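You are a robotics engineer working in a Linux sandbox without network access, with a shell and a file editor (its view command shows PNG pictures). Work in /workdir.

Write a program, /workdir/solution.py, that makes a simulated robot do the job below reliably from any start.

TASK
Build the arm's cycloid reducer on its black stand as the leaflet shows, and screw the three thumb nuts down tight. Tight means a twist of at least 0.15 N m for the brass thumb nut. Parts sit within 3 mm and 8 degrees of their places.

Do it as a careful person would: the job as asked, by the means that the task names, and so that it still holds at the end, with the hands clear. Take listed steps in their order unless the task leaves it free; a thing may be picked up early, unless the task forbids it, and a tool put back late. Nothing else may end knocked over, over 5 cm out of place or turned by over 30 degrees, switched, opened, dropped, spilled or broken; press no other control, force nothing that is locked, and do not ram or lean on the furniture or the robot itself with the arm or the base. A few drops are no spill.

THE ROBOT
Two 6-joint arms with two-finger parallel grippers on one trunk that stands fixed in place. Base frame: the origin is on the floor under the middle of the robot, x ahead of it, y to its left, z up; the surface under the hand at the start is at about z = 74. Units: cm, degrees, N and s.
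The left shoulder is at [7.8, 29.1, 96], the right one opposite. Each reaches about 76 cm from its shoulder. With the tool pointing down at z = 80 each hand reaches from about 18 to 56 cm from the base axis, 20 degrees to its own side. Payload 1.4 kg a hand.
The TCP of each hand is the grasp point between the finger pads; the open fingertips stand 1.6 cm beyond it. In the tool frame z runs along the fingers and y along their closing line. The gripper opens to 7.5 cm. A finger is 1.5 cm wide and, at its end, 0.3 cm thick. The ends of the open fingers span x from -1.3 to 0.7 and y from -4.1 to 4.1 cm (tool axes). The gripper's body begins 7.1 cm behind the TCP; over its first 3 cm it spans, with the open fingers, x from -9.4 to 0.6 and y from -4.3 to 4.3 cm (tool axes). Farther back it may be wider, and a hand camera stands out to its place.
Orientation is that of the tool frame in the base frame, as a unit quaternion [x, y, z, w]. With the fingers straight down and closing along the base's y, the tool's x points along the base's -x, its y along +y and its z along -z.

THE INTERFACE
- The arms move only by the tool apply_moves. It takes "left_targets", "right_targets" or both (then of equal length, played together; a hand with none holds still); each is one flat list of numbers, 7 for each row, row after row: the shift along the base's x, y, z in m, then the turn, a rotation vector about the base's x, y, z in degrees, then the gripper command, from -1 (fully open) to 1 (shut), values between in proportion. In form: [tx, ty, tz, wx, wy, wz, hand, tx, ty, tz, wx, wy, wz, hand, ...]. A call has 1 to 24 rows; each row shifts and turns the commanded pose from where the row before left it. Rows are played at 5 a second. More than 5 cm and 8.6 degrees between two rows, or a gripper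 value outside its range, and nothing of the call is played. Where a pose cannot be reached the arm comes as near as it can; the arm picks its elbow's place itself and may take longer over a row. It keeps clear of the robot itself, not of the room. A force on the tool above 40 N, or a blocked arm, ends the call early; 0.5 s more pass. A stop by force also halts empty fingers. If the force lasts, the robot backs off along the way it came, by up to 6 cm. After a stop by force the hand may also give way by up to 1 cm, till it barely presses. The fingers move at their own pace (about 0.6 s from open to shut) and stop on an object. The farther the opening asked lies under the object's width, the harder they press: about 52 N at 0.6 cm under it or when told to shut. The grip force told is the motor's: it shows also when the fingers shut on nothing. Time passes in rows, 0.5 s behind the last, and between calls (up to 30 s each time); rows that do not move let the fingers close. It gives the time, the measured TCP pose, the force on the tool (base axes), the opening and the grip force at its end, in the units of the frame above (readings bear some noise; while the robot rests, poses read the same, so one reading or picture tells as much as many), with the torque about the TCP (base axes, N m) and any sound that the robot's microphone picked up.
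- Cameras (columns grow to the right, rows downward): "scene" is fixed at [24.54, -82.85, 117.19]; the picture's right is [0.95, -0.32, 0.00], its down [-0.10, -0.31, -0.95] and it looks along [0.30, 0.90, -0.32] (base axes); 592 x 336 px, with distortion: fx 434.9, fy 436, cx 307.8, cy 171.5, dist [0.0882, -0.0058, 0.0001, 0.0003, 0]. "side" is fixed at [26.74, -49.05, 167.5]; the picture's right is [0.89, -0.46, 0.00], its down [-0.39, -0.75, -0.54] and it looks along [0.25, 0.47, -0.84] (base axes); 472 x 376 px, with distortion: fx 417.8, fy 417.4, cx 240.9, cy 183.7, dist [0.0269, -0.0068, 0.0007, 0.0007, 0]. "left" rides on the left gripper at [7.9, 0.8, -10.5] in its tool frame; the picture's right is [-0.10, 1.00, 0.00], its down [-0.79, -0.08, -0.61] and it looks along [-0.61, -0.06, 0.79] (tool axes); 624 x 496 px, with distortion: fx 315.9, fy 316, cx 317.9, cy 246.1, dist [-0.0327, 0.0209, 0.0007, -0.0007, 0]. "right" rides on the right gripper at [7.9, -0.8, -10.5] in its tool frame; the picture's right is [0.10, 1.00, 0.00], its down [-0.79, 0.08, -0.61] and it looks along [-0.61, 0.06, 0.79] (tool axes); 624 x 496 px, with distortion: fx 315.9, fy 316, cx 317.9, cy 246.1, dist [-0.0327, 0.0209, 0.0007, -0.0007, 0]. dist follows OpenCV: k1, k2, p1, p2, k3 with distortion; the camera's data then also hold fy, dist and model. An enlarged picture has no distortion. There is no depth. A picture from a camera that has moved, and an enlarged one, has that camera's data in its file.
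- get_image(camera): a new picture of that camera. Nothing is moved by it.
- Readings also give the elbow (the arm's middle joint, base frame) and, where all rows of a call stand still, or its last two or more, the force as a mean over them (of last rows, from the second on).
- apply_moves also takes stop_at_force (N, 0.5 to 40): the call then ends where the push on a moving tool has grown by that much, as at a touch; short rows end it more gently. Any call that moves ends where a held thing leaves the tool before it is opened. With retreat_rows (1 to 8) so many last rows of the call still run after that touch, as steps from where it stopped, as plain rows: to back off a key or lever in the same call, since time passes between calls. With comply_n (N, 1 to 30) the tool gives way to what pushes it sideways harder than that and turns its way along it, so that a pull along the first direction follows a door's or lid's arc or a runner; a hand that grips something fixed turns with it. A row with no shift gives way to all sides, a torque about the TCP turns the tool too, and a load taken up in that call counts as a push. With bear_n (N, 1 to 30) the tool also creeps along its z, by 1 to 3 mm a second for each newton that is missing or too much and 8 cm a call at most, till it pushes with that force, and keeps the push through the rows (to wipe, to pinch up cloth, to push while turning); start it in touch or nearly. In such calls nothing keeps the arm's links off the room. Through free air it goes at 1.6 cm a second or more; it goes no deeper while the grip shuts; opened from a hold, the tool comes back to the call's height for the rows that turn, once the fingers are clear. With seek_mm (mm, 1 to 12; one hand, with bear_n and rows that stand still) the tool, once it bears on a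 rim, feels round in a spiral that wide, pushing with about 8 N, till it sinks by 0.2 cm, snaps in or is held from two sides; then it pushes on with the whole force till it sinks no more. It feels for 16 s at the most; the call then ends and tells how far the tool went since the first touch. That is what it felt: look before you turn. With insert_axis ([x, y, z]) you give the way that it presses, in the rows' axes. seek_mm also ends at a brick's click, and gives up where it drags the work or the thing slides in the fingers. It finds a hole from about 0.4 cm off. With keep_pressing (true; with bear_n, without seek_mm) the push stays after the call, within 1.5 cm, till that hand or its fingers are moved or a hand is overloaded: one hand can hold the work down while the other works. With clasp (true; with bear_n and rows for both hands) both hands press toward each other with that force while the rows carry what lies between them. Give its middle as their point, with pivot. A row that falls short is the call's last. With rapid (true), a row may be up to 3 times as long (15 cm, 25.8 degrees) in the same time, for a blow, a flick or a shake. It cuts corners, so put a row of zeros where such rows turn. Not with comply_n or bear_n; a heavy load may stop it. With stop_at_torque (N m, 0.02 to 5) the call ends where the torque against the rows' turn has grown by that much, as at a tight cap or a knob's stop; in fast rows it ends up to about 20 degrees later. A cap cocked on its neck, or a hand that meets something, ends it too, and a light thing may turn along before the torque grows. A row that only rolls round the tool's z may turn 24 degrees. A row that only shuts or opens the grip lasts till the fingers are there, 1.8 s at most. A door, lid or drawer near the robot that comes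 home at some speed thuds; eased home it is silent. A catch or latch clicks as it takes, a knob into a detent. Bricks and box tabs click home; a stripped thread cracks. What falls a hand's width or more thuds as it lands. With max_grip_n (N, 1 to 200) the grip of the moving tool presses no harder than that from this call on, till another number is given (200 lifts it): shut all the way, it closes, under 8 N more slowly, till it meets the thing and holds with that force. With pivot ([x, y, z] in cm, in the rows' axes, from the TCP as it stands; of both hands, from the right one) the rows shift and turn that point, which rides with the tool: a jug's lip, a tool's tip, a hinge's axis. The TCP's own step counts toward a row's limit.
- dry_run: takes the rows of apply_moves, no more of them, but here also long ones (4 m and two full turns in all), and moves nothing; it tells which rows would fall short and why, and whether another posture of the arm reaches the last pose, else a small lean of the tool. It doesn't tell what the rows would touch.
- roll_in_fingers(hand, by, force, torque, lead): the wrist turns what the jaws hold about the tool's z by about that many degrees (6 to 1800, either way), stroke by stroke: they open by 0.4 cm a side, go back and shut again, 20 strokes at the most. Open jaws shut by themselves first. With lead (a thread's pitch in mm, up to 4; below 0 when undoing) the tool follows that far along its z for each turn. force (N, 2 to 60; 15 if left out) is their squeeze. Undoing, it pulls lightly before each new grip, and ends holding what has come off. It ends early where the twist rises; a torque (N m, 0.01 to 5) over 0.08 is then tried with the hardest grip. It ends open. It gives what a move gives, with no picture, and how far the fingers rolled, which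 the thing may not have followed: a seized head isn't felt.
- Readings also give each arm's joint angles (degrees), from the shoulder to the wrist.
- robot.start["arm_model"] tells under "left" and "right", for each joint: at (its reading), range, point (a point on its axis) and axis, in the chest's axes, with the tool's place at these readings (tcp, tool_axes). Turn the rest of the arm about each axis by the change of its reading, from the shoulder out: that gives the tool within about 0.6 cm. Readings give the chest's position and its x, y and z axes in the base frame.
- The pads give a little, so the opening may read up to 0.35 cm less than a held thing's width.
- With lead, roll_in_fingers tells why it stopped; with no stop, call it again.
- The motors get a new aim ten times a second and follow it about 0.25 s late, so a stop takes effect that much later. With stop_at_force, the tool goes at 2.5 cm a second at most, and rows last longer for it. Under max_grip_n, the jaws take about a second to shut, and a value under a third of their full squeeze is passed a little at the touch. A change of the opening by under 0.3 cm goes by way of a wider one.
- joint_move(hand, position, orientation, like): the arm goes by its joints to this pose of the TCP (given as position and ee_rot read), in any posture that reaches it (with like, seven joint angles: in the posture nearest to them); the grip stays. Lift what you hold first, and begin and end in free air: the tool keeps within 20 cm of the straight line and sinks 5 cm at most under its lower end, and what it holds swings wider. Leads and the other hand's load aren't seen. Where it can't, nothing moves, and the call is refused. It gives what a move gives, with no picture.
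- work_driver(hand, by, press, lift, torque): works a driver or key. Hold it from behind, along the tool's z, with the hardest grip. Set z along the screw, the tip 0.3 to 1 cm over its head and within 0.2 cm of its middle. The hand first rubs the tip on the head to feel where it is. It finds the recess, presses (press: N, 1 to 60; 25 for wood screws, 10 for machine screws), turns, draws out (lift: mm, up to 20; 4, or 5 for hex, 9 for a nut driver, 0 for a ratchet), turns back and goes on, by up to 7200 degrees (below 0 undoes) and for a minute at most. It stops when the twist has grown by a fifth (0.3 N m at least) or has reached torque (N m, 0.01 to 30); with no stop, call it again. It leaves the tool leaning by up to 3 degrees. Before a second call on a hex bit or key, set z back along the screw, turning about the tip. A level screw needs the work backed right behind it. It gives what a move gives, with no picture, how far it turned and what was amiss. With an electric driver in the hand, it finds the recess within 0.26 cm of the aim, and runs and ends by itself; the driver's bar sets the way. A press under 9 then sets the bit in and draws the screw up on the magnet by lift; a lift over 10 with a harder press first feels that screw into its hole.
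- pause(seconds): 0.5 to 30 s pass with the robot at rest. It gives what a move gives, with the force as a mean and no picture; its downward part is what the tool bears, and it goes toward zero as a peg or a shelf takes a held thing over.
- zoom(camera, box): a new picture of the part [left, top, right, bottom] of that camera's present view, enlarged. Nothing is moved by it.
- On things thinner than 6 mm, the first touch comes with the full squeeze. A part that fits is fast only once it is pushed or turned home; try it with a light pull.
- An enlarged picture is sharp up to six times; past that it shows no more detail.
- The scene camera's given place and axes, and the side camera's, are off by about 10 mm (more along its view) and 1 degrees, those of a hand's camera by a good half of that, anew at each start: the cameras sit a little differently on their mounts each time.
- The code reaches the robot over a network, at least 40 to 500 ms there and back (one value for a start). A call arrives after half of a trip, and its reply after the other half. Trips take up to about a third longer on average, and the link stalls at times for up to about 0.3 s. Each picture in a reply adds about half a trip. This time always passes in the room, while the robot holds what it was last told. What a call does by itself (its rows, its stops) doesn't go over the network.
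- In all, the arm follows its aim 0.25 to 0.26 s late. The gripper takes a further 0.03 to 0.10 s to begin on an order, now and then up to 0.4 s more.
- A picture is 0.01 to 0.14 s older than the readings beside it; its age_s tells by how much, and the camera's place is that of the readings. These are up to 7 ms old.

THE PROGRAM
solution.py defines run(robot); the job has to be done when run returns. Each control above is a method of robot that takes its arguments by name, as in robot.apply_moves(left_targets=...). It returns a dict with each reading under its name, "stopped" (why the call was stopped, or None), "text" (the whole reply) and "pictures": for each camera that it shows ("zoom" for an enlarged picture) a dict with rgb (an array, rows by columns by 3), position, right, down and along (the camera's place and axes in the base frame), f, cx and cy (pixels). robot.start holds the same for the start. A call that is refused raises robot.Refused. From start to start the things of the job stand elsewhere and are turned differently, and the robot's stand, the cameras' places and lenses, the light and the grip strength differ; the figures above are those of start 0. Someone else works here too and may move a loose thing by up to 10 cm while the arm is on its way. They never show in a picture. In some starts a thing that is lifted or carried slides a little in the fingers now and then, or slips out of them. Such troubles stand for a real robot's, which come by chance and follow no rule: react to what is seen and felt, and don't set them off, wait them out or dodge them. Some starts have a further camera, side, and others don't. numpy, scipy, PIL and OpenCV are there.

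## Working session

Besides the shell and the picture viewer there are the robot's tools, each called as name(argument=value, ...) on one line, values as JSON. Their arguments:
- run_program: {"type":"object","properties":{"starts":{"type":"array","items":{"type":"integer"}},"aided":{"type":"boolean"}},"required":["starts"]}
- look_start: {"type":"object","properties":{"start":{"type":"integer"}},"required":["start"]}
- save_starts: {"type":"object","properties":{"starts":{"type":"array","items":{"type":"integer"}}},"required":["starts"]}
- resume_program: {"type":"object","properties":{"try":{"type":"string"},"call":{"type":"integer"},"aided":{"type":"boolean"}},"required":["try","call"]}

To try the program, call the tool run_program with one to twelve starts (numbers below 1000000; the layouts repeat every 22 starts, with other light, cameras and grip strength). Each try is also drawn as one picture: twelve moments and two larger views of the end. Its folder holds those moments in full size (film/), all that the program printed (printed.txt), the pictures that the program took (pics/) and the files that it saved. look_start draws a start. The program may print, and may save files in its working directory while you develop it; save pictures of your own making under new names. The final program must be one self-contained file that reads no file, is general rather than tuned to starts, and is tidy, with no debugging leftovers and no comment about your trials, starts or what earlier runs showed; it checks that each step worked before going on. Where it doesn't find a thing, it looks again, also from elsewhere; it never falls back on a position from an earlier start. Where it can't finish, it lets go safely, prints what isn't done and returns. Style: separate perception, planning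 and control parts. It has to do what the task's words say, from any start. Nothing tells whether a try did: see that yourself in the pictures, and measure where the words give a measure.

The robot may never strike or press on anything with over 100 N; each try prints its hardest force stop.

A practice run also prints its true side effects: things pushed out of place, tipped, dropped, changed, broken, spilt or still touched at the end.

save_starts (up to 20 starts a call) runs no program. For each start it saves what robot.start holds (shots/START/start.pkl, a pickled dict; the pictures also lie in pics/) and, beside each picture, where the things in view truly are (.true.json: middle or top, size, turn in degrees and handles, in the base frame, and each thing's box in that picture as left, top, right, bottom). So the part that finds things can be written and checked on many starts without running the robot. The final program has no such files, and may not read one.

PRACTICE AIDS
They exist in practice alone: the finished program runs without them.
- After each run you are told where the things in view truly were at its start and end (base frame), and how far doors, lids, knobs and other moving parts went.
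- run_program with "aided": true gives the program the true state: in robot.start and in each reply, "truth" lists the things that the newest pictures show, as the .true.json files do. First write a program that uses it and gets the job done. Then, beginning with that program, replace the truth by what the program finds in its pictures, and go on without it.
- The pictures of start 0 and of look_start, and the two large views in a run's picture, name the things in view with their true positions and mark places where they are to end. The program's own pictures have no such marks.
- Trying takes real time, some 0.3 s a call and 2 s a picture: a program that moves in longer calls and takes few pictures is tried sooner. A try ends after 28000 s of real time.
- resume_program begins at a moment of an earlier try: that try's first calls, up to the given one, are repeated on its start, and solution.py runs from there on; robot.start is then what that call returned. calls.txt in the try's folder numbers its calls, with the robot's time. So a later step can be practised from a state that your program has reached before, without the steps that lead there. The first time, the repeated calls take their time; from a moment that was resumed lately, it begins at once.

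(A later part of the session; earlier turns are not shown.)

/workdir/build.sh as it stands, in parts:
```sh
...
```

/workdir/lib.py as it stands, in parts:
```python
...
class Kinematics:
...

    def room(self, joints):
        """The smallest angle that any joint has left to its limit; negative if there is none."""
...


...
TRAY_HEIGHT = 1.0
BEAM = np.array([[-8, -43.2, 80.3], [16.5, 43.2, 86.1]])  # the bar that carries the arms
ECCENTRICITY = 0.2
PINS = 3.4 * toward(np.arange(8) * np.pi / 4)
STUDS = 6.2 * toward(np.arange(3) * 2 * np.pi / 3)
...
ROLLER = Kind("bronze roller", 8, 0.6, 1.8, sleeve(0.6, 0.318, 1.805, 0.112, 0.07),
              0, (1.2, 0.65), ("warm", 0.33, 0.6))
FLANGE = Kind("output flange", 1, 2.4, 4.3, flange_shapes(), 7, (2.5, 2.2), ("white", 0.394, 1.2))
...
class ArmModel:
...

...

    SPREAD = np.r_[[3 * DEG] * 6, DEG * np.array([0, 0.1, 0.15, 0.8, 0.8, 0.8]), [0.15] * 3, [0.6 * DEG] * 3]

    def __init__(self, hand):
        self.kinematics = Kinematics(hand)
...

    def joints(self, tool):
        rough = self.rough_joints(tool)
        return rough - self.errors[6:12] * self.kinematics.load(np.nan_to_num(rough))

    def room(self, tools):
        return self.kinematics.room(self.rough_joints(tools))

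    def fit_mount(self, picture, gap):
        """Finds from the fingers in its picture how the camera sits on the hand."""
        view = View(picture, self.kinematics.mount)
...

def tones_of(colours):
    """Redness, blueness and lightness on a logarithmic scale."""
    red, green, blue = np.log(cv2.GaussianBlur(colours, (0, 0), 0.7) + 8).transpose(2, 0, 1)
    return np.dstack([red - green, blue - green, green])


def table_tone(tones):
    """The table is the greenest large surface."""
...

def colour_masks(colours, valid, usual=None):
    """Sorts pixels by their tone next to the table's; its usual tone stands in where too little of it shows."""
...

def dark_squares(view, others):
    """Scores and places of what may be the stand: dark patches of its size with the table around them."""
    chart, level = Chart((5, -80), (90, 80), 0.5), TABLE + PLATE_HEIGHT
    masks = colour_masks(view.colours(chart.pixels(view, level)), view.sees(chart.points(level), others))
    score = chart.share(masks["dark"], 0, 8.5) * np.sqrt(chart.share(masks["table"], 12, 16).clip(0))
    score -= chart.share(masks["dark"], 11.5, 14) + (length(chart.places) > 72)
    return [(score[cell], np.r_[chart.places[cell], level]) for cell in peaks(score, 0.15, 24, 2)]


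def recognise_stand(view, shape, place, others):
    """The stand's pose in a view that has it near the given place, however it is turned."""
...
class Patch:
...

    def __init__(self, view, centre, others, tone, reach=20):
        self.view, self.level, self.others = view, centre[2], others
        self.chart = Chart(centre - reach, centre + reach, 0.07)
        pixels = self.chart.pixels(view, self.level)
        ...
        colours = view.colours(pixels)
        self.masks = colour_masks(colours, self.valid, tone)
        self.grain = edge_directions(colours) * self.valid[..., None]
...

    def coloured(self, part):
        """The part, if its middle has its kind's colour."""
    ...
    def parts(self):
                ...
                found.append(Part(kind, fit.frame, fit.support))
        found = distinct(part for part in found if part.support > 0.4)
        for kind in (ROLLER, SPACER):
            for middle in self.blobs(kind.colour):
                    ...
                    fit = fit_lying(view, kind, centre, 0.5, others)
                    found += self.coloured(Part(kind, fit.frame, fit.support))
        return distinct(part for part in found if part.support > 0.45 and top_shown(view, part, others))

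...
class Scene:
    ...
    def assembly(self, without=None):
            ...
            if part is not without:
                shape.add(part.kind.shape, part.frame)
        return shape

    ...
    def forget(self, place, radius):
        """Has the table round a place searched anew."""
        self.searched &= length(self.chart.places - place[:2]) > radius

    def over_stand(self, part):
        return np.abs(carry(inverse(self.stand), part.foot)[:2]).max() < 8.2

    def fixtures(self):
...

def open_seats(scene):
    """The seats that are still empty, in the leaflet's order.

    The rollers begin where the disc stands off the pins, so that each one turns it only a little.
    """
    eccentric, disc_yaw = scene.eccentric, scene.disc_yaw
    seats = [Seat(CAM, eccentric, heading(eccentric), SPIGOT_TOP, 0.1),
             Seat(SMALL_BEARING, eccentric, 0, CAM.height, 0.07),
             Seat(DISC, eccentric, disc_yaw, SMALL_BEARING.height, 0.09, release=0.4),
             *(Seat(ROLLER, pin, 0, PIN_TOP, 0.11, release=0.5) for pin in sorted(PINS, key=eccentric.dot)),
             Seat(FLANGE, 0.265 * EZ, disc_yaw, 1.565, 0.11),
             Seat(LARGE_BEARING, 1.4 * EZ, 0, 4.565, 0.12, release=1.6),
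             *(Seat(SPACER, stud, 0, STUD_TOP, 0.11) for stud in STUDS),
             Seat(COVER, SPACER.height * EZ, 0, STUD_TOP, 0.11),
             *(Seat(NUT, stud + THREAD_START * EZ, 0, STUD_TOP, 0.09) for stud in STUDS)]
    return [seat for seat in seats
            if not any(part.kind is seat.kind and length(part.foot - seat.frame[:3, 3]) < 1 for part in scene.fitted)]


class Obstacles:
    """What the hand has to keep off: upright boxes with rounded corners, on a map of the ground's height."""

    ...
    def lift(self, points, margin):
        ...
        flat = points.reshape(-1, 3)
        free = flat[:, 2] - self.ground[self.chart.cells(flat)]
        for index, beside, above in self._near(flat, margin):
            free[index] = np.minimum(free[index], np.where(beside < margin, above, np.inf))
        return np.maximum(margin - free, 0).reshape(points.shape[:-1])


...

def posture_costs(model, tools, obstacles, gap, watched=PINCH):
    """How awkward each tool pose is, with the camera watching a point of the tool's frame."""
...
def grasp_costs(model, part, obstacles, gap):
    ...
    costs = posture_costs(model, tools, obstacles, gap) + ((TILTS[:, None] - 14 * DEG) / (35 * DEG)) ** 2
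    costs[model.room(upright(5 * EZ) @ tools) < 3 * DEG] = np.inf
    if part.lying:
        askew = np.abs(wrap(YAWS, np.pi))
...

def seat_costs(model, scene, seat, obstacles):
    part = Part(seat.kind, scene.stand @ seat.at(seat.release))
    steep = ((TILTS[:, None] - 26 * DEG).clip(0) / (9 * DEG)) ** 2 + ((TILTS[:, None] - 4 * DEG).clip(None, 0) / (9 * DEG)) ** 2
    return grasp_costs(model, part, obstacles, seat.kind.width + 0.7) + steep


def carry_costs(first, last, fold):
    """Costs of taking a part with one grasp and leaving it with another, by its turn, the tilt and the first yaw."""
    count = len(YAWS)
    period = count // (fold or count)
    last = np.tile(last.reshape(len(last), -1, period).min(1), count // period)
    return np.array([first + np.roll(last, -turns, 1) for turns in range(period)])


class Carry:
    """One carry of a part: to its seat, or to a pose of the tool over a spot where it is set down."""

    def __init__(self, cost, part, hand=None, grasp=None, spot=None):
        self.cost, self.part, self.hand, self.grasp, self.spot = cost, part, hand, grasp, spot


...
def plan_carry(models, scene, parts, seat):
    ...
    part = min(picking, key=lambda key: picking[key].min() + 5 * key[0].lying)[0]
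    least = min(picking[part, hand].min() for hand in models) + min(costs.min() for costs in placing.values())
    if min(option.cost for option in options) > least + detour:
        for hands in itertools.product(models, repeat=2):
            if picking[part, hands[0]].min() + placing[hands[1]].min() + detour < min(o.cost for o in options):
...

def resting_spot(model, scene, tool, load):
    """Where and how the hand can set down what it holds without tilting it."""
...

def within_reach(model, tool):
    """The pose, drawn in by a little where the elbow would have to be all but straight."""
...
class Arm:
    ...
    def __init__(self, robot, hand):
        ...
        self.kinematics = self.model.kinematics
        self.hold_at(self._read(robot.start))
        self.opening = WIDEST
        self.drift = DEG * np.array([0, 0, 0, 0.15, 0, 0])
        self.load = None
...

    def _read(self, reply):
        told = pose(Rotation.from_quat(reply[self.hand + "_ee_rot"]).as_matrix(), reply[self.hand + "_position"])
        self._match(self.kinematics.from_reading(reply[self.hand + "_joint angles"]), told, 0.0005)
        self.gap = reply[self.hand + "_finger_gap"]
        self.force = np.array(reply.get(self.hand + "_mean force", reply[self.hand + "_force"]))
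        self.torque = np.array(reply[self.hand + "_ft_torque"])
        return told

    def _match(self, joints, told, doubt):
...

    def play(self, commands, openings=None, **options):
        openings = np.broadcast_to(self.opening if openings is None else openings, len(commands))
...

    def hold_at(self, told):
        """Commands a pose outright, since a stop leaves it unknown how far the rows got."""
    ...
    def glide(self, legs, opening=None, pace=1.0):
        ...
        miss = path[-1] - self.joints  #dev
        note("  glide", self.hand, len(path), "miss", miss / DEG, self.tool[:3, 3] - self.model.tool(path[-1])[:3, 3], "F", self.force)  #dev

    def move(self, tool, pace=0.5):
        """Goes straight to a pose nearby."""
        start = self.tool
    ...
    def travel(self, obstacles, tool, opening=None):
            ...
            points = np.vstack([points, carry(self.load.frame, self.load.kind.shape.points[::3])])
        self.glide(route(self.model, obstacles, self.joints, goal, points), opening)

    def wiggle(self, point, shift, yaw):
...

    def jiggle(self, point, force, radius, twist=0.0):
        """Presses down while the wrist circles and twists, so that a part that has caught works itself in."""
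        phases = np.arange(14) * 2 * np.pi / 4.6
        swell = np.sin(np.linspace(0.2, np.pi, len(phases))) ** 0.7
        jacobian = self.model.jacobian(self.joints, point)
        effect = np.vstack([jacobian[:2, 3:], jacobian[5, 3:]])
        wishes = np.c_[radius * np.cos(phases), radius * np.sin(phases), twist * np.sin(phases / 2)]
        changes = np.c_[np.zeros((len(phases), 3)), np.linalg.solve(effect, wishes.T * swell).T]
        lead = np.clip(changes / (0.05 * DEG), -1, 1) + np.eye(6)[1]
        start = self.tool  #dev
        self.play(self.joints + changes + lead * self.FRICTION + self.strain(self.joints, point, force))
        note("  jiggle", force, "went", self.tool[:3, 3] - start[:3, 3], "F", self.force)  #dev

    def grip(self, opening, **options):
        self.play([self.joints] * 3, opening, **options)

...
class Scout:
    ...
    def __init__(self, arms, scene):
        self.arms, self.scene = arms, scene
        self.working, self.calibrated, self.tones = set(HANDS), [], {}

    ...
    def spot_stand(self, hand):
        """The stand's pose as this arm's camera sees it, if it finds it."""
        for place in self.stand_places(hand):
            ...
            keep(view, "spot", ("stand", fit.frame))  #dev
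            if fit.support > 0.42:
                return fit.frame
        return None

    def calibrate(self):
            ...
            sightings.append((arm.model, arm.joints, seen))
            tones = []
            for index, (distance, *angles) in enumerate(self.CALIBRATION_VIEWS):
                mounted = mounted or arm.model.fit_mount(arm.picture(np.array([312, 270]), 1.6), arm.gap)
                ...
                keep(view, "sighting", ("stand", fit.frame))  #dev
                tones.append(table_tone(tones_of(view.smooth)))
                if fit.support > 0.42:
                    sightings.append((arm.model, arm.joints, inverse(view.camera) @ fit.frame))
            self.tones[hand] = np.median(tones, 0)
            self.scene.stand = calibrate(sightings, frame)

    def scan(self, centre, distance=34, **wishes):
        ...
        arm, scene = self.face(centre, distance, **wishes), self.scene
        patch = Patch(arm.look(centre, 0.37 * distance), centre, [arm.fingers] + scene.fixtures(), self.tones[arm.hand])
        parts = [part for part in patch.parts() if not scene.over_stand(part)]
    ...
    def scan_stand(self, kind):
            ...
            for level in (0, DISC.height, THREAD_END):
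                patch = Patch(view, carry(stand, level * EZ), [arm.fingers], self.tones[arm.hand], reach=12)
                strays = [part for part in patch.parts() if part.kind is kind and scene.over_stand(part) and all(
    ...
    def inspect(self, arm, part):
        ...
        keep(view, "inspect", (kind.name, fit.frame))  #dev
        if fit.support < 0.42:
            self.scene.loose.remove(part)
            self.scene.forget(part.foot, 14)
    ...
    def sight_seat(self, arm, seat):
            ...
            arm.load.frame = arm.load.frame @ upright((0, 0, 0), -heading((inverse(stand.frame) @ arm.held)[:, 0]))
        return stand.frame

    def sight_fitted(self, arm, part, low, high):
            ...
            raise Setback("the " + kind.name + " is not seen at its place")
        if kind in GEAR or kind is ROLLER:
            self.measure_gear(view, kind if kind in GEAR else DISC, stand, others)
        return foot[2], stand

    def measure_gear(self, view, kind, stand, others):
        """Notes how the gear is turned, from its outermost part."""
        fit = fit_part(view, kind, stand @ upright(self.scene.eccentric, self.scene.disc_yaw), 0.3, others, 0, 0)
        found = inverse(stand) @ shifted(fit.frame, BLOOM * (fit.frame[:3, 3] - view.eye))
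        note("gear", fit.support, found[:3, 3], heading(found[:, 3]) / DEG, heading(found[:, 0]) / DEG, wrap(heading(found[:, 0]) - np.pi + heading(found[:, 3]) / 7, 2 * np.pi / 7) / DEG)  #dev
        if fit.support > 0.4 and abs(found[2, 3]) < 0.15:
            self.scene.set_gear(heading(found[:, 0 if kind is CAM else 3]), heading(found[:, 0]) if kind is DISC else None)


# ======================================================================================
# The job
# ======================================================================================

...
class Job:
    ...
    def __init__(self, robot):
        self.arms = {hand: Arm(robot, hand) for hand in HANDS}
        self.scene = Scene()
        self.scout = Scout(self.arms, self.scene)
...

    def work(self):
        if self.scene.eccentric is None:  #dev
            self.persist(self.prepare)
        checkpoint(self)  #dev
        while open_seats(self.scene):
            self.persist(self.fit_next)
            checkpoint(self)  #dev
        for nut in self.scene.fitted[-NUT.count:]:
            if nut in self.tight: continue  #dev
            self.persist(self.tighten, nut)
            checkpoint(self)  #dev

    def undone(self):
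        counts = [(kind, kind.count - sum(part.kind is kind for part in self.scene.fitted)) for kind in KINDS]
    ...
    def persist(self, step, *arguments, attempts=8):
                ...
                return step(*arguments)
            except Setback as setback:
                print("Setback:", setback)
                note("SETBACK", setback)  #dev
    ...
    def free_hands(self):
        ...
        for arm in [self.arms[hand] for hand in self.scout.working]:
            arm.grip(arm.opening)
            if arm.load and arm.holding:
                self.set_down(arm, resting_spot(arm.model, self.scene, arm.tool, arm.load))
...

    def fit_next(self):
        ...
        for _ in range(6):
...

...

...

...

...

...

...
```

View /workdir/v/a.png

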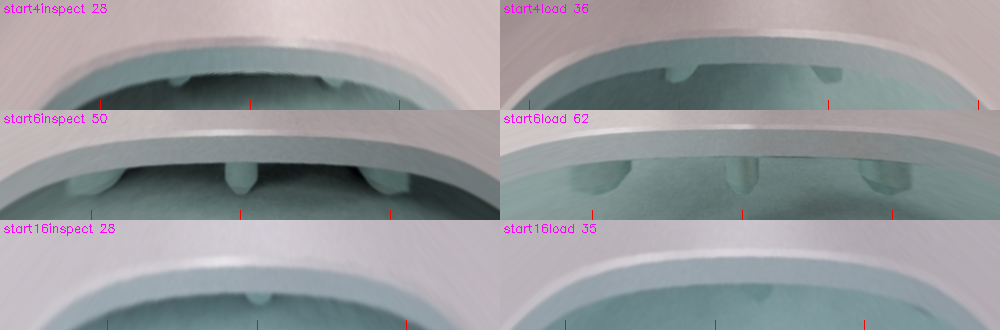

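```bash
cd /workdir && cp -r src src_017 && cat > e1.py <<'E'
from ed import *
# ---- A: commanded pose
sub('50','''        self.hold_at(self._read(robot.start))
''','''        self._read(robot.start)
        self.steady()
''')
block('50','def _read','''
    def _read(self, reply):
        self.told = pose(Rotation.from_quat(reply[self.hand + "_ee_rot"]).as_matrix(), reply[self.hand + "_position"])
        self._match(self.kinematics.from_reading(reply[self.hand + "_joint angles"]), self.told, 0.0005)
        self.gap = reply[self.hand + "_finger_gap"]
        self.force = np.array(reply.get(self.hand + "_mean force", reply[self.hand + "_force"]))  #dev
        self.torque = np.array(reply[self.hand + "_ft_torque"])
''')
block('50','def play','''
    def play(self, commands, openings=None):
        openings = np.broadcast_to(self.opening if openings is None else openings, len(commands))
        if not np.isfinite(commands).all():
            raise Setback("a pose is out of reach")
        rows = self._rows(commands, openings)
        for chunk in np.array_split(rows, -(-len(rows) // 24)):
            reply = self.robot.apply_moves(**{self.hand + "_targets": chunk.ravel().tolist()})
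            self.opening = (1 - chunk[-1, 6]) * WIDEST / 2
            self._read(reply)
            trouble = reply["stopped"] or next((key for key in reply if "out of reach" in key), None)
            if trouble:
                note("STOPPED", reply["text"])  #dev
                raise Setback(trouble)
''')
block('50','def hold_at','''
    def steady(self):
        """Commands the present pose outright: rows are relative, and a stop leaves it unknown how far they got."""
        self.aim, self.aim_known = self.told, True
        try:
            self._read(self.robot.joint_move(hand=self.hand, position=self.aim[:3, 3].tolist(),
                                             orientation=Rotation.from_matrix(self.aim[:3, :3]).as_quat().tolist()))
        except self.robot.Refused:
            self.aim_known = False
''')
sub('50','''self.tool[:3, 3] - self.model.tool(path[-1])[:3, 3], "F", self.force)  #dev
''','''self.tool[:3, 3] - self.model.tool(path[-1])[:3, 3], "F", self.force)  #dev
        if self.aim_known and np.abs(self.joints - path[-1]).max() > 7 * DEG:
            raise Setback("the arm did not follow")
''','''        self.glide(route(self.model, obstacles, self.joints, goal, points), opening)
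''','''        self.glide(route(self.model, obstacles, self.joints, goal, points), opening)
''')
block('50','def grip','''
    def grip(self, opening):
        self.play([self.joints] * 3, opening)
''')
block('50','def jiggle','''
    def jiggle(self, point, force, radius, twist=0.0):
        """Eases off, then presses down while the wrist circles and twists, so that a caught part works itself in."""
        phases = np.arange(15) * 2 * np.pi / 4.6
        swell = np.sin(np.linspace(0.2, np.pi, len(phases))) ** 0.7
        jacobian = self.model.jacobian(self.joints, point)
        effect = np.vstack([jacobian[:2, 3:], jacobian[5, 3:]])
        wishes = np.c_[radius * np.cos(phases), radius * np.sin(phases), twist * np.sin(phases / 2)]
        changes = np.c_[np.zeros((len(phases), 3)), np.linalg.solve(effect, wishes.T * swell).T]
        lead = np.clip(changes / (0.05 * DEG), -1, 1) * self.FRICTION
        push = np.eye(6)[1] * self.FRICTION + self.strain(self.joints, point, force)
        start = self.tool  #dev
        self.play(self.joints + changes + lead + np.outer(np.minimum(np.arange(len(phases)) / 3, 1), push))
        note("  jiggle", force, radius, "went", self.tool[:3, 3] - start[:3, 3], "F", self.force)  #dev
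''')
sub('25','''BEAM = np.array([[-8, -43.2, 80.3], [16.5, 43.2, 86.1]])  # the bar that carries the arms
''','''BEAM = np.array([[-8, -43.2, 80.3], [16.5, 43.2, 86.1]])  # the bar that carries the arms
TRUNK = np.array([[-20, -36, 86], [14, 36, 140]])
''','''              0, (1.2, 0.65), ("warm", 0.33, 0.6))''','''              0, (1.2, 0.85), ("warm", 0.33, 0.6))''')
# ---- F: stretch
block('34','def joints','''
    def joints(self, tool):
        """Motor angles for a pose, drawn in by a little where the elbow would be all but straight."""
        tools = np.tile(tool, (20, 1, 1))
        tools[:, :2, 3] += np.outer(np.arange(20) * 0.05, unit((self.kinematics.base - tool[:3, 3])[:2]))
        options = self.rough_joints(tools)
        rough = options[np.argmax(options[:, 2] > self.STRAIGHTEST)]
        return rough - self.errors[6:12] * self.kinematics.load(np.nan_to_num(rough))
''')
block('34','def room','')
sub('34','''[0.15] * 3, [0.6 * DEG] * 3]
''','''[0.15] * 3, [0.6 * DEG] * 3]
    STRAIGHTEST = -61 * DEG  # past this angle of the elbow the arm is unsteady
''')
block('40','def within_reach','')
block('40','def posture_costs','''
def stretch_costs(joints):
    elbow = -joints[..., 2] / DEG
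    return 1.5 * (elbow / 30 - 1).clip(0) ** 2 + ((elbow - 50) / 6).clip(0) ** 2


def off_body(points):
    """How far points are from the robot's own body."""
    return np.min([length(points - points.clip(*box)) for box in (BEAM, TRUNK)], 0)


def posture_costs(model, tools, obstacles, gap, watched=PINCH):
    """How awkward each tool pose is, with the camera watching a point of the tool's frame."""
    joints = model.rough_joints(tools)
    room = model.kinematics.room(joints)
    costs, usable = np.full(room.shape, np.inf), room > 3 * DEG
    if usable.any():
        points, berths = hand_points(gap, model.mount)
        skin = swept(tools[usable], points)
        shortfall = (berths - obstacles.clearance(skin)).max(-1).clip(0)
        crowded = (4 - off_body(skin[:, ::3]).min(-1)).clip(0)
        sight_line = np.linspace(watched, model.mount[:3, 3], 24)[2:]
        blocked = obstacles.clearance(swept(tools[usable], sight_line)).min(-1) < 0.3
        cramped = (1 - room[usable] / (20 * DEG)).clip(0)
        twisted = length(joints[usable][:, 4:] / (60 * DEG, 80 * DEG))
        costs[usable] = (40 * shortfall + 0.5 * crowded ** 2 + 2 * blocked + 3 * cramped ** 2 + twisted ** 2
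                         + stretch_costs(joints[usable]))
    for axes in obstacles.shunned:
        costs += 1.5 * np.exp(-((tools[..., :3, :3] - axes) ** 2).sum((-1, -2)) / (25 * DEG) ** 2)
    return costs
''')
sub('40','''    costs[model.room(upright(5 * EZ) @ tools) < 3 * DEG] = np.inf
''','''    raised = model.rough_joints(upright(5 * EZ) @ tools)
    costs += np.where(model.kinematics.room(raised) > 3 * DEG, stretch_costs(raised), np.inf)
''','''        free = flat[:, 2] - self.ground[self.chart.cells(flat)]
        for index, beside, above in self._near(flat, margin):
''','''        free = flat[:, 2] - self.ground[self.chart.cells(flat)]
        by_beam = length(flat[:, :2] - flat[:, :2].clip(*BEAM[:, :2])) < 4.5
        free[by_beam] = np.minimum(free, flat[:, 2] - BEAM[1, 2] - 2.5)[by_beam]
        for index, beside, above in self._near(flat, margin):
''')
block('40','def seat_costs','''
def seat_costs(model, scene, seat, obstacles):
    """Costs of the grasps at a seat. The flange is held more aslant, so that the camera sees its pins."""
    part = Part(seat.kind, scene.stand @ seat.at(seat.release))
    least, most = DEG * np.array((28, 34) if seat.kind is FLANGE else (4, 26))
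    off_tilt = (TILTS - TILTS.clip(least, most))[:, None] / ((5 if seat.kind is FLANGE else 9) * DEG)
    return grasp_costs(model, part, obstacles, seat.kind.width + 0.7) + np.minimum(off_tilt ** 2, 2 * abs(off_tilt))


def next_seat(models, scene):
    """The seat to fill next. A spacer is let go higher up its stud where the hand has no room lower down."""
    seat = open_seats(scene)[0]
    if seat.kind is not SPACER:
        return seat
    options = [Seat(SPACER, seat.frame[:3, 3], 0, seat.entry, seat.slack, release) for release in (0, 1.1, 2.2)]
    return min(options, key=lambda option: option.release + min(
        seat_costs(model, scene, option, Obstacles(scene)).min() for model in models.values()))
''')
# ---- C: gear
block('40','def open_seats','''
def open_seats(scene):
    """The seats that are still empty, in the leaflet's order.

    The rollers begin where they turn the disc into mesh most easily; the studs are taken from the far side.
    """
    eccentric, disc_yaw = scene.eccentric, scene.disc_yaw
    pins = sorted(PINS, key=lambda pin: abs(abs(wrap(heading(pin) - heading(eccentric))) - 62 * DEG))
    studs = sorted(STUDS, key=lambda stud: -length(carry(scene.stand, stud)))
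    seats = [Seat(CAM, eccentric, heading(eccentric), SPIGOT_TOP, 0.1),
             Seat(SMALL_BEARING, eccentric, 0, CAM.height, 0.07),
             Seat(DISC, eccentric, disc_yaw, SMALL_BEARING.height, 0.09, release=0.4),
             *(Seat(ROLLER, pin, 0, PIN_TOP, 0.1, release=0.55) for pin in pins),
             Seat(FLANGE, 0.265 * EZ, disc_yaw, 1.565, 0.11),
             Seat(LARGE_BEARING, 1.4 * EZ, 0, 4.565, 0.12, release=1.6),
             *(Seat(SPACER, stud, 0, STUD_TOP, 0.11) for stud in studs),
             Seat(COVER, SPACER.height * EZ, 0, STUD_TOP, 0.11),
             *(Seat(NUT, stud + THREAD_START * EZ, 0, STUD_TOP, 0.09) for stud in studs)]
    return [seat for seat in seats
            if not any(part.kind is seat.kind and length(part.foot - seat.frame[:3, 3]) < 1 for part in scene.fitted)]
''')
sub('36','''                shape.add(part.kind.shape, part.frame)
''','''                shape.add(part.kind.shape, part.frame, edges=part.kind not in GEAR)
''','''        self.searched &= length(self.chart.places - place[:2]) > radius
''','''        self.searched &= length(self.chart.places - place[:2]) > radius
        for part in self.loose:
            if length((part.foot - place)[:2]) < radius:
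                part.support = 0.3
''')
block('55','def measure_gear','''
    def measure_gear(self, view, kind, stand, others):
        """Notes how the cam or the disc is turned."""
        scene = self.scene
        fit = fit_part(view, kind, stand @ upright(scene.eccentric, scene.disc_yaw), 0.3, others, 0, 0)
        yaw = heading((inverse(stand) @ fit.frame)[:, 0])
        note("gear", kind.name, fit.support, (inverse(stand) @ fit.frame)[:3, 3], "cam", heading(scene.eccentric) / DEG, "yaw", yaw / DEG, "mesh", wrap(yaw - np.pi + heading(scene.eccentric) / 7, 2 * np.pi / 7) / DEG)  #dev
        if fit.support > 0.4 and kind is DISC:
            scene.set_gear(heading(scene.eccentric), yaw)
        elif fit.support > 0.4 and abs(wrap(yaw - heading(scene.eccentric))) < 25 * DEG:
            scene.set_gear(yaw)
''')
sub('55','''        if kind in GEAR or kind is ROLLER:
            self.measure_gear(view, kind if kind in GEAR else DISC, stand, others)
''','''        if kind in (CAM, DISC, ROLLER):
            self.measure_gear(view, CAM if kind is CAM else DISC, stand, others)
''')
# ---- B: colours
block('36','def tones_of','''
def tones_of(colours):
    """Redness, blueness and lightness on a logarithmic scale."""
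    red, green, blue = np.moveaxis(np.log(colours + 8), -1, 0)
    return np.stack([red - green, blue - green, green], -1)
''')
block('36','def table_tone','''
def grey_by_table(colours):
    """Roughly the tone that steel has in a picture, from that of the table, its greenest large surface."""
    tones = tones_of(colours)
    red, blue, _ = tones.T
    greenness = -red - blue - 2 * np.maximum(red - blue, 0)
    low, high = np.percentile(greenness, [75, 92])
    return np.median(tones[(greenness >= low) & (greenness <= high)], 0) + (0.21, -0.01, 0)


def grey_by_pins(view, stand):
    """The tone of steel, from the tops of the stand's pins."""
    return np.median(tones_of(view.colours(view.project(carry(stand, PINS + PIN_TOP * EZ)))), 0)
''')
block('36','def colour_masks','''
def colour_masks(colours, grey, valid=True):
    """Sorts pixels by their tone next to that of steel."""
    red, blue, light = np.moveaxis(tones_of(cv2.GaussianBlur(colours, (0, 0), 0.7)) - grey, -1, 0)
    warm = red - blue > 0.2
    masks = {"table": (red < -0.1) & (red > -0.45) & (np.abs(blue - 0.01) < 0.09) & (light > -0.9),
             "warm": warm, "blue": blue > 0.13,
             "white": (np.abs(red) < 0.1) & ~warm & (blue < 0.13) & (light > -0.35),
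             "dark": (red > -0.17) & ~warm & (light < -0.25)}
    return {name: mask & valid for name, mask in masks.items()}


def has_colour(view, part, grey):
    """Whether the side of a part that faces up has its kind's colour."""
    kind, around = part.kind, toward(np.arange(12) * np.pi / 6)
    top = carry(part.frame, np.mean(kind.face) * around + kind.height * EZ)
    colours = view.colours(view.project([part.centre + 0.25 * around if part.lying else top]))
    return colour_masks(colours, grey)[kind.colour].mean() > 0.45
''')
block('36','def dark_squares','''
def dark_squares(view, others):
    """Scores and places of what may be the stand: dark patches of its size with the table around them."""
    chart, level = Chart((5, -80), (90, 80), 0.5), TABLE + PLATE_HEIGHT
    colours, valid = view.colours(chart.pixels(view, level)), view.sees(chart.points(level), others)
    masks = colour_masks(colours, grey_by_table(colours[valid]), valid)
    score = chart.share(masks["dark"], 0, 8.5) * np.sqrt(chart.share(masks["table"], 12, 16).clip(0))
    score -= chart.share(masks["dark"], 11.5, 14) + (length(chart.places) > 72)
    return [(score[cell], np.r_[chart.places[cell], level]) for cell in peaks(score, 0.15, 24, 2)]
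''')
block('36','def coloured','')
sub('36','''    def __init__(self, view, centre, others, tone, reach=20):
        self.view, self.level, self.others = view, centre[2], others
''','''    def __init__(self, view, centre, others, grey, reach=20):
        self.view, self.level, self.others, self.grey = view, centre[2], others, grey
''','colour_masks(colours, self.valid, tone)','colour_masks(colours, grey, self.valid)',
'''        found = distinct(part for part in found if part.support > 0.4)
''','''        found = distinct(part for part in found if part.support > 0.4 and has_colour(view, part, self.grey))
''','''                    found += self.coloured(Part(kind, fit.frame, fit.support))
''','''                    lying = Part(kind, fit.frame, fit.support)
                    found += [lying] if has_colour(view, lying, self.grey) else []
''')
sub('55','self.calibrated, self.tones = set(HANDS), [], {}','self.calibrated, self.greys = set(HANDS), [], {}',
'''        """The stand's pose as this arm's camera sees it, if it finds it."""''','''        """The stand's pose as this arm's camera sees it, if it finds it; notes the tone that steel has to it."""''',
'''            if fit.support > 0.42:
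                return fit.frame
''','''            if fit.support > 0.42:
                self.greys[hand] = grey_by_pins(view, fit.frame)
                return fit.frame
''','            tones = []\n','            greys = [self.greys[hand]]\n','''                tones.append(table_tone(tones_of(view.smooth)))
''','','''inverse(view.camera) @ fit.frame))
            self.tones[hand] = np.median(tones, 0)
''','''inverse(view.camera) @ fit.frame))
                    greys.append(grey_by_pins(view, fit.frame))
            self.greys[hand] = np.median(greys, 0)
''','scene.fixtures(), self.tones[arm.hand])','scene.fixtures(), self.greys[arm.hand])','[arm.fingers], self.tones[arm.hand], reach','[arm.fingers], self.greys[arm.hand], reach',
'''        if fit.support < 0.42:
            self.scene.loose.remove(part)''','''        if fit.support < 0.42 or not has_colour(view, Part(kind, fit.frame), self.greys[arm.hand]):
            self.scene.loose.remove(part)''')
E
python e1.py && ./build.sh && cat > t29.py <<'E'
from t22 import *
import collections
res=collections.defaultdict(list); tabl=[]
def share(view,part,grey):
    kind, around = part.kind, toward(np.arange(12) * np.pi / 6)
    top = carry(part.frame, np.mean(kind.face) * around + kind.height * EZ)
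    colours = view.colours(view.project([part.centre + 0.25 * around if part.lying else top]))
    return np.r_[colour_masks(colours, grey)[kind.colour].mean(),np.median(tones_of(colours)[0],0)-grey]
G={}
for d in sorted(glob.glob('runs/017_*'))+sorted(glob.glob('runs/014_*')):
    run=os.path.basename(d); L=[c for c in calls(run)[1:] if c[2].get('pictures')]; g=collections.defaultdict(list)
    for k in kept(run):
        if k['label'] not in('sighting','scan','inspect'): continue
        h=L[k['n']-1][1]['camera']; v=vw(k)
        if k['label']=='sighting': g[h].append(grey_by_pins(v,k['items'][0][1])); G[run,h]=np.median(g[h],0)
        else:
            for n,f in k['items']:
                if n in KN:
                    s=share(v,Part(KN[n],f),G[run,h]); res[k['label'],n].append(s)
                    if s[0]<.6 and k['label']=='inspect' and run!='017_start1': print(run,k['n'],n,s.round(2))
pickle.dump(G,open('greys.pkl','wb'))
for k,v in sorted(res.items()):
    v=np.array(v); print(k,len(v),'rejected',(v[:,0]<.45).sum(),'tones',np.percentile(v[v[:,0]>.45,1:],[0,50,100],axis=0).T.round(2).tolist())
E
python t29.py
```

```text
017_start0 79 bronze roller [ 0.   -0.29  0.04 -0.33]
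017_start0 130 bronze roller [ 0.42  0.08 -0.09 -0.03]
017_start0 206 brass thumb nut [ 0.    0.04 -0.09  0.06]
017_start12 75 bronze roller [ 0.   -0.18  0.   -0.01]
017_start19 81 bronze roller [ 0.   -0.24  0.02 -0.13]
017_start20 71 lobed disc [ 0.   -0.18  0.    0.04]
017_start6 44 eccentric cam [ 0.33  0.03 -0.12  0.11]
017_start6 164 white spacer [ 0.42  0.01  0.01 -0.98]
017_start9 51 eccentric cam [ 0.   -0.01  0.    0.06]
017_start9 52 eccentric cam [ 0.   -0.01  0.    0.12]
017_start9 53 eccentric cam [ 0.   -0.01  0.01  0.14]
017_start9 54 eccentric cam [ 0.   -0.01  0.01  0.07]
017_start9 92 eccentric cam [ 0.   -0.01  0.    0.03]
017_start9 93 eccentric cam [ 0.   -0.01  0.    0.14]
('inspect', 'brass thumb nut') 17 rejected 1 tones [[0.11, 0.15, 0.18], [-0.4, -0.31, -0.24], [-0.25, -0.11, -0.0]]
('inspect', 'bronze roller') 113 rejected 5 tones [[0.16, 0.33, 0.42], [-0.65, -0.47, -0.16], [-0.95, -0.34, -0.09]]
('inspect', 'cover') 11 rejected 0 tones [[-0.56, -0.4, -0.13], [0.16, 0.32, 0.41], [-0.69, -0.31, -0.2]]
('inspect', 'eccentric cam') 31 rejected 13 tones [[0.18, 0.22, 0.28], [-1.48, -0.84, -0.53], [-0.75, -0.25, -0.1]]
('inspect', 'large black bearing') 8 rejected 0 tones [[-0.02, 0.0, 0.05], [0.0, 0.04, 0.06], [-1.31, -1.13, -0.86]]
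('inspect', 'lobed disc') 32 rejected 1 tones [[0.32, 0.47, 0.62], [-1.57, -0.63, -0.29], [-1.17, -0.47, -0.24]]
('inspect', 'output flange') 11 rejected 0 tones [[-0.03, -0.01, 0.0], [-0.0, 0.02, 0.03], [-0.07, 0.08, 0.28]]
('inspect', 'small red bearing') 12 rejected 0 tones [[0.72, 0.92, 0.99], [-0.26, -0.17, -0.15], [-1.11, -0.87, -0.57]]
('inspect', 'white spacer') 41 rejected 2 tones [[-0.04, -0.01, 0.01], [-0.01, 0.01, 0.02], [-0.1, 0.13, 0.3]]
('scan', 'brass thumb nut') 232 rejected 1 tones [[0.06, 0.15, 0.22], [-0.49, -0.34, -0.09], [-0.5, -0.08, 0.14]]
('scan', 'bronze roller') 386 rejected 23 tones [[-0.12, 0.25, 0.39], [-0.63, -0.35, -0.11], [-0.87, -0.27, 0.26]]
('scan', 'cover') 52 rejected 0 tones [[-0.64, -0.47, -0.23], [0.21, 0.34, 0.41], [-0.52, -0.24, -0.05]]
('scan', 'eccentric cam') 52 rejected 9 tones [[0.13, 0.19, 0.28], [-1.36, -0.65, -0.35], [-0.7, -0.13, 0.02]]
('scan', 'large black bearing') 39 rejected 0 tones [[-0.02, 0.0, 0.04], [0.0, 0.04, 0.09], [-1.37, -1.0, -0.74]]
('scan', 'lobed disc') 30 rejected 0 tones [[0.37, 0.45, 0.56], [-0.99, -0.6, -0.41], [-0.95, -0.43, -0.23]]
('scan', 'output flange') 29 rejected 0 tones [[-0.02, -0.01, 0.0], [-0.0, 0.01, 0.03], [-0.08, 0.1, 0.24]]
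('scan', 'small red bearing') 34 rejected 2 tones [[0.31, 0.54, 0.73], [-0.14, -0.06, -0.0], [-0.87, -0.51, -0.18]]
('scan', 'white spacer') 214 rejected 1 tones [[-0.05, -0.02, 0.0], [-0.03, -0.01, 0.03], [-0.33, 0.23, 0.45]]
```

```bash
cd /workdir && cat > t30.py <<'E'
from t22 import *
G=pickle.load(open('greys.pkl','rb')); ims=[]
for d in sorted(glob.glob('runs/017_*'))+sorted(glob.glob('runs/014_*')):
    run=os.path.basename(d); L=[c for c in calls(run)[1:] if c[2].get('pictures')]
    for k in kept(run):
        if k['label'] not in('scan','inspect'): continue
        h=L[k['n']-1][1]['camera']; v=vw(k)
        for n,f in k['items']:
            if n in KN and not has_colour(v,Part(KN[n],f),G[run,h]) and not (n==CAM.name and run in('017_start1','017_start9')):
                p=Part(KN[n],f); c=v.project(p.centre); r=2.2*v.focus/length(p.centre-v.eye)
                M=np.array([[-r/55,0,c[0]+r],[0,-r/55,c[1]+r]]); im=cv2.warpAffine(v.rgb,M,(110,110),flags=cv2.WARP_INVERSE_MAP|cv2.INTER_LINEAR)
                cv2.putText(im,run[9:]+' %d %s'%(k['n'],k['label'][0]),(2,10),0,.35,(255,0,255),1); cv2.putText(im,n.split()[-1]+' L'*int(p.lying),(2,106),0,.35,(255,0,255),1); ims.append(im)
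save('a',grid(ims,10))
E
python t30.py
```

```text
(no output)
```

View /workdir/v/a.png

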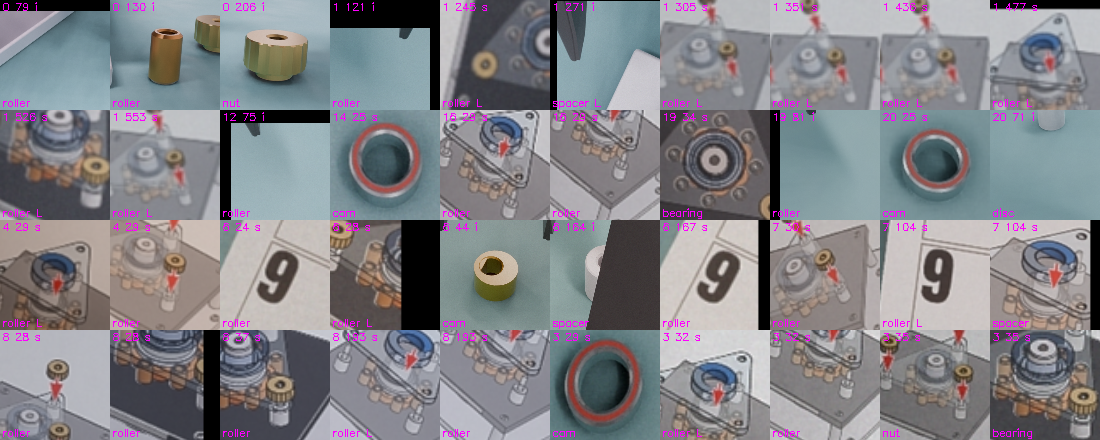

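```bash
cd /workdir && cat > e2.py <<'E'
from ed import *
sub('55','''        if fit.support < 0.42 or not has_colour(view, Part(kind, fit.frame), self.greys[arm.hand]):
''','''        if fit.support < 0.42:
''')
sub('50','''        self.glide(route(self.model, obstacles, self.joints, goal, points), opening)
''','''        self.glide(route(self.model, obstacles, self.joints, goal, points), opening)
        if not self.aim_known:
            self.steady()
''')
# drag
sub('40','''def resting_spot(''','''def plan_drag(models, scene, part):
    """For a ring too far to pinch: cost, hand, the pose that sets shut fingertips in its bore, and the way to pull."""
    kind, obstacles, options = part.kind, Obstacles(scene, part), []
    tips = box_corners((-0.63, -0.3, 1.6), (0.65, 0.3, 1.6))
    rim = part.foot + kind.radius * toward(YAWS) + 0.5 * EZ
    for (hand, model), swing in itertools.product(models.items(), np.arange(-40, 41, 20) * DEG):
        bearing = heading(part.foot - model.kinematics.base)
        pull = -5 * toward(bearing + swing)
        axes = np.array([hand_axes(bearing + yaw * DEG, tilt * DEG, roll * DEG)
                         for yaw in (-15, 0, 15) for tilt in range(30, 61, 3) for roll in range(-90, 91, 15)])
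        places = part.foot + (kind.face[0] - 0.7) * unit(pull) - axes @ tips.mean(0)
        places[:, 2] = part.foot[2] + kind.height - 0.25 - (axes[:, 2] @ tips.T).min(1)
        tools = poses_of(axes, places)
        costs = sum(posture_costs(model, upright(share * pull) @ tools, obstacles, 0) for share in (0, 0.5, 1))
        costs += swing ** 2 + 20 * (obstacles.clearance(np.linspace(rim, rim + pull, 8)) < 0.3).any(1).mean()
        options.append((costs.min(), hand, tools[costs.argmin()], pull))
    return min(options, key=lambda option: option[0])


def resting_spot(''')
sub('60','''        self.arms = {hand: Arm(robot, hand) for hand in HANDS}
''','''        self.robot = robot
        self.arms = {hand: Arm(robot, hand) for hand in HANDS}
''','            except Setback as setback:\n','            except (Setback, self.robot.Refused) as setback:\n',
'''            arm.grip(arm.opening)
            if arm.load and arm.holding:''','''            arm.steady()
            arm.grip(arm.opening)
            if arm.load and arm.holding:''',
'self.take(arm, seen, within_reach(arm.model, corrected))','self.take(arm, seen, corrected)')
block('60','def work','''
    def work(self):
        if self.scene.eccentric is not None: self.prepare = int  #dev
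        self.persist(self.prepare)
        checkpoint(self)  #dev
        if self.scene.fitted and self.scene.fitted[-1].kind is NUT and self.scene.fitted[-1] not in self.tight: self.persist(self.tighten, self.scene.fitted[-1])  #dev
        while open_seats(self.scene):
            self.persist(self.fit_next)
            checkpoint(self)  #dev
            if self.scene.fitted[-1].kind is NUT:
                self.persist(self.tighten, self.scene.fitted[-1])
                checkpoint(self)  #dev
''')
block('60','def fit_next','''
    def fit_next(self):
        """Brings a part to the next seat, by way of the table where one grasp cannot do it."""
        seat = next_seat(self.models, self.scene)
        for _ in range(6):
            plan = plan_carry(self.models, self.scene, self.scout.find(seat.kind), seat)
            if plan.hand is None:
                break
            arm = self.scout.call(plan.hand)
            seen, grasp = self.approach(arm, plan)
            if grasp is None:
                continue
            if plan.pull is not None:
                self.drag(arm, plan.part, grasp, plan.pull)
                continue
            self.pick(arm, plan.part, seen, grasp)
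            if plan.spot is None:
                self.insert(arm, seat)
                return self.let_go(arm, seat)
            self.set_down(arm, plan.spot)
        raise Setback("the " + seat.kind.name + " cannot be brought to its place")
''')
block('60','def pick','''
    def approach(self, arm, plan):
        """Looks at a part from just above. Gives it as seen, and the grasp for it unless the plan no longer suits."""
        part, kind = plan.part, plan.part.kind
        before, rise = Part(kind, part.frame), max(kind.height - kind.grip_height, 1.2) + 2.2
        arm.travel(Obstacles(self.scene), shifted(plan.grasp, rise * EZ), opening_for(kind) if plan.pull is None else 0)
        seen = self.scout.inspect(arm, part)
        turned = wrap(part.yaw - before.yaw, 2 * np.pi / (2 if part.lying else kind.fold or 1))
        turned *= kind is not FLANGE and plan.pull is None
        note("pick", kind.name, arm.hand, "moved", part.foot - before.foot, turned / DEG, "joints", arm.model.joints(plan.grasp) / DEG)  #dev
        suits = length(part.foot - before.foot) < 1.5 and abs(turned) < 12 * DEG
        return seen, upright(seen.foot, turned) @ shifted(plan.grasp, -before.foot) if suits else None

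    def drag(self, arm, part, tool, pull):
        """Draws a ring nearer with the shut fingertips in its bore."""
        arm.reach(shifted(tool, 0.7 * EZ))
        arm.move(shifted(tool, -0.3 * EZ))
        arm.move(shifted(tool, pull - 0.3 * EZ), pace=0.15)
        arm.move(shifted(tool, 0.9 * pull + 3.5 * EZ))
        part.frame = shifted(part.frame, 0.9 * pull)
        self.scout.inspect(arm, part)

    def pick(self, arm, part, seen, grasp):
        self.take(arm, seen, grasp)
        self.scene.loose.remove(part)
        arm.move(shifted(arm.tool, 2.5 * EZ))
        self.scout.inspect_load(arm)
''')
block('60','def enter','''
    def enter(self, arm, seat):
        """Gets the held part's underside past the entry; gives the stand's pose as last seen, or None."""
        def offset():
            return (inverse(stand) @ arm.held - seat.at(seat.entry))[:3, 3]

        stand = self.line_up(arm, seat)
        arm.sink(arm.held[:3, 3], offset()[2] + 0.55)
        for radius in (0.13, 0.28, 0.4):
            if offset()[2] > -0.33:
                note("sank", offset())  #dev
                arm.jiggle(arm.held[:3, 3], 1.5, radius, 0.1 / seat.kind.radius * bool(seat.kind.fold))
        stand = self.scout.sight_seat(arm, seat)
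        note("sunk", -offset()[2], offset()[:2], "F", arm.force)  #dev
        return stand if offset()[2] < -0.25 and length(offset()[:2]) < 0.4 else None
''')
sub('60','''        """Brings the held part just above where it enters; gives the gap that is left."""''','''        """Brings the held part just above where it enters; gives the stand's pose as last seen."""''',
'''            target, held = self.scout.sight_seat(arm, seat) @ seat.at(seat.entry), arm.held
''','''            stand = self.scout.sight_seat(arm, seat)
            target, held = stand @ seat.at(seat.entry), arm.held
''','''                return gap
''','''                return stand
''')
block('60','def lower','''
    def lower(self, arm, seat, stand):
        """Takes a part that has entered the rest of the way down; tells whether it got there.

        A part that has to mesh is tried at a few turns to either side.
        """
        def above():
            return (inverse(stand) @ arm.held)[2, 3] - seat.release

        def holding_at(height):
            return stand @ seat.at(seat.release + height) @ upright((0, 0, 0), yaw) @ inverse(arm.load.frame)

        for yaw in np.array([0, 8, -8, 16, -16, 24, -24] if seat.kind in (CAM, FLANGE) else [0]) * DEG:
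            if yaw:
                arm.move(shifted(arm.tool, 0.3 * EZ))
                arm.move(holding_at(above()))
            if above() > 0.1:
                arm.press(arm.held[:3, 3], holding_at(0), 3 * (seat.release == seat.height))
            for force, radius, twist in ((2, 0.15, 0.1), (3, 0.28, 0.15), (6, 0.2, 0.18))[:1 if yaw else 3]:
                if above() > 0.18:
                    arm.jiggle(arm.held[:3, 3], force, radius, twist / seat.kind.radius)
            note("lowered", above(), yaw / DEG)  #dev
            if above() < -0.2 and seat.release > seat.height:
                arm.move(shifted(arm.tool, -above() * EZ))
            if above() <= 0.18:
                return True
        return False
''')
sub('40','''    """One carry of a part: to its seat, or to a pose of the tool over a spot where it is set down."""

    def __init__(self, cost, part, hand=None, grasp=None, spot=None):
        self.cost, self.part, self.hand, self.grasp, self.spot = cost, part, hand, grasp, spot
''','''    """One move of a part: to its seat, to a pose of the tool over a spot where it is set down, or by a pull."""

    def __init__(self, cost, part, hand=None, grasp=None, spot=None, pull=None):
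        self.cost, self.part, self.hand, self.grasp, self.spot, self.pull = cost, part, hand, grasp, spot, pull
''','''    least = min(picking[part, hand].min() for hand in models) + min(costs.min() for costs in placing.values())
    if min(option.cost for option in options) > least + detour:
''','''    easiest = min(picking[part, hand].min() for hand in models)
    if easiest > 15 and part.kind.face[0] > 1 and plan_drag(models, scene, part).cost + 5 < easiest:
        return plan_drag(models, scene, part)
    if min(option.cost for option in options) > easiest + min(costs.min() for costs in placing.values()) + detour:
''','''    """For a ring too far to pinch: cost, hand, the pose that sets shut fingertips in its bore, and the way to pull."""''','''    """How shut fingertips, set in its bore, best draw a ring nearer that is too far to pinch."""''',
'''        options.append((costs.min(), hand, tools[costs.argmin()], pull))
    return min(options, key=lambda option: option[0])
''','''        options.append(Carry(costs.min(), part, hand, tools[costs.argmin()], pull=pull))
    return min(options, key=lambda option: option.cost)
''')
E
python e2.py && ./build.sh && cat > t19.py <<'E'
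from rv import *
import lib
lib.note=lambda *a:None
for run in sys.argv[1:]:
    job=state(run,0); sc=job.scene; sc.shunned=[]; job.tight=[]; out=[]
    while open_seats(sc):
        seat=next_seat(job.models,sc); s=seat.kind.name.split()[-1][:4]
        if sc.spare(seat.kind):
            p=plan_carry(job.models,sc,sc.spare(seat.kind),seat); sc.loose.remove(p.part)
            if p.hand:
                m=job.models[p.hand]; c=min(seat_costs(mm,sc,seat,Obstacles(sc)).min() for mm in job.models.values())
                if p.cost>5 or p.pull is not None or seat.kind is FLANGE: out.append('%s %s%s %.1f(seat %.1f) t%.0f e%.0f%s'%(s,p.hand[0],'R'*(p.spot is not None)+'D'*(p.pull is not None),p.cost,c,np.arccos(-p.grasp[2,2])/DEG,m.rough_joints(p.grasp)[2]/DEG,' rel%.1f'%seat.release*int(seat.kind is SPACER)))
            else: out.append(s+' NONE')
        else: out.append(s+' missing')
        sc.seat(Part(seat.kind,seat.frame))
        if seat.kind is NUT:
            h,g=plan_stroke(job.models,sc,sc.fitted[-1]); out.append('stroke %s %d t%.0f e%.0f'%(h[0],len(g),np.arccos(-g[0][2,2])/DEG,job.models[h].rough_joints(upright(carry(sc.stand,seat.frame[:3,3]))@g)[:,2].min()/DEG))
    print(run,' | '.join(out))
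E
python t19.py 017_start14 017_start9 017_start6 017_start7 017_start1 017_start8 017_start12 017_start19
```

```text
017_start14 roll rR 5.9(seat 0.9) t54 e9 | flan lR 4.9(seat 0.8) t48 e-35 | spac r 6.7(seat 5.8) t46 e17 rel0.0 | cove lR 13.3(seat 3.9) t58 e-57 | nut r 7.2(seat 6.3) t48 e-7 | stroke r 7 t52 e-40 | stroke l 14 t34 e-41 | nut missing | stroke r 14 t34 e-39
017_start9 disc lD 0.8(seat 0.1) t60 e-42 | flan r 0.6(seat 0.2) t32 e-29 | spac rR 20.8(seat 0.0) t56 e-59 rel0.0 | spac missing | cove l 5.3(seat 2.1) t38 e-30 | stroke r 13 t42 e-44 | stroke r 23 t14 e-33 | stroke r 17 t32 e-41
017_start6 flan r 3.6(seat 0.2) t40 e-44 | cove rR 11.1(seat 2.0) t58 e-56 | stroke r 24 t10 e-26 | stroke r 24 t10 e-22 | stroke r 24 t8 e9
017_start7 disc missing | flan l 1.3(seat 0.2) t26 e58 | stroke l 24 t8 e5 | stroke l 24 t8 e34 | stroke l 24 t8 e20
017_start1 flan l 0.7(seat 0.2) t34 e47 | spac missing | spac missing | stroke r 12 t44 e-39 | stroke r 24 t16 e-38 | stroke l 16 t32 e-39
017_start8 roll rR 9.4(seat 0.1) t48 e0 | flan rR 13.5(seat 0.2) t62 e-59 | bear lR 5.1(seat 2.1) t18 e-24 | cove lR 6.9(seat 2.1) t58 e-36 | stroke r 13 t42 e-38 | stroke r 24 t12 e-27 | nut missing | stroke r 17 t28 e-39
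017_start12 roll l 8.2(seat 0.0) t24 e-48 | flan lR 4.8(seat 0.2) t58 e-32 | stroke l 16 t32 e-40 | stroke l 24 t10 e-7 | stroke l 24 t14 e-36
017_start19 flan l 1.5(seat 0.2) t34 e-41 | cove lR 7.5(seat 2.0) t60 e-44 | stroke l 17 t32 e-40 | stroke l 24 t10 e-6 | stroke l 24 t12 e-25
```

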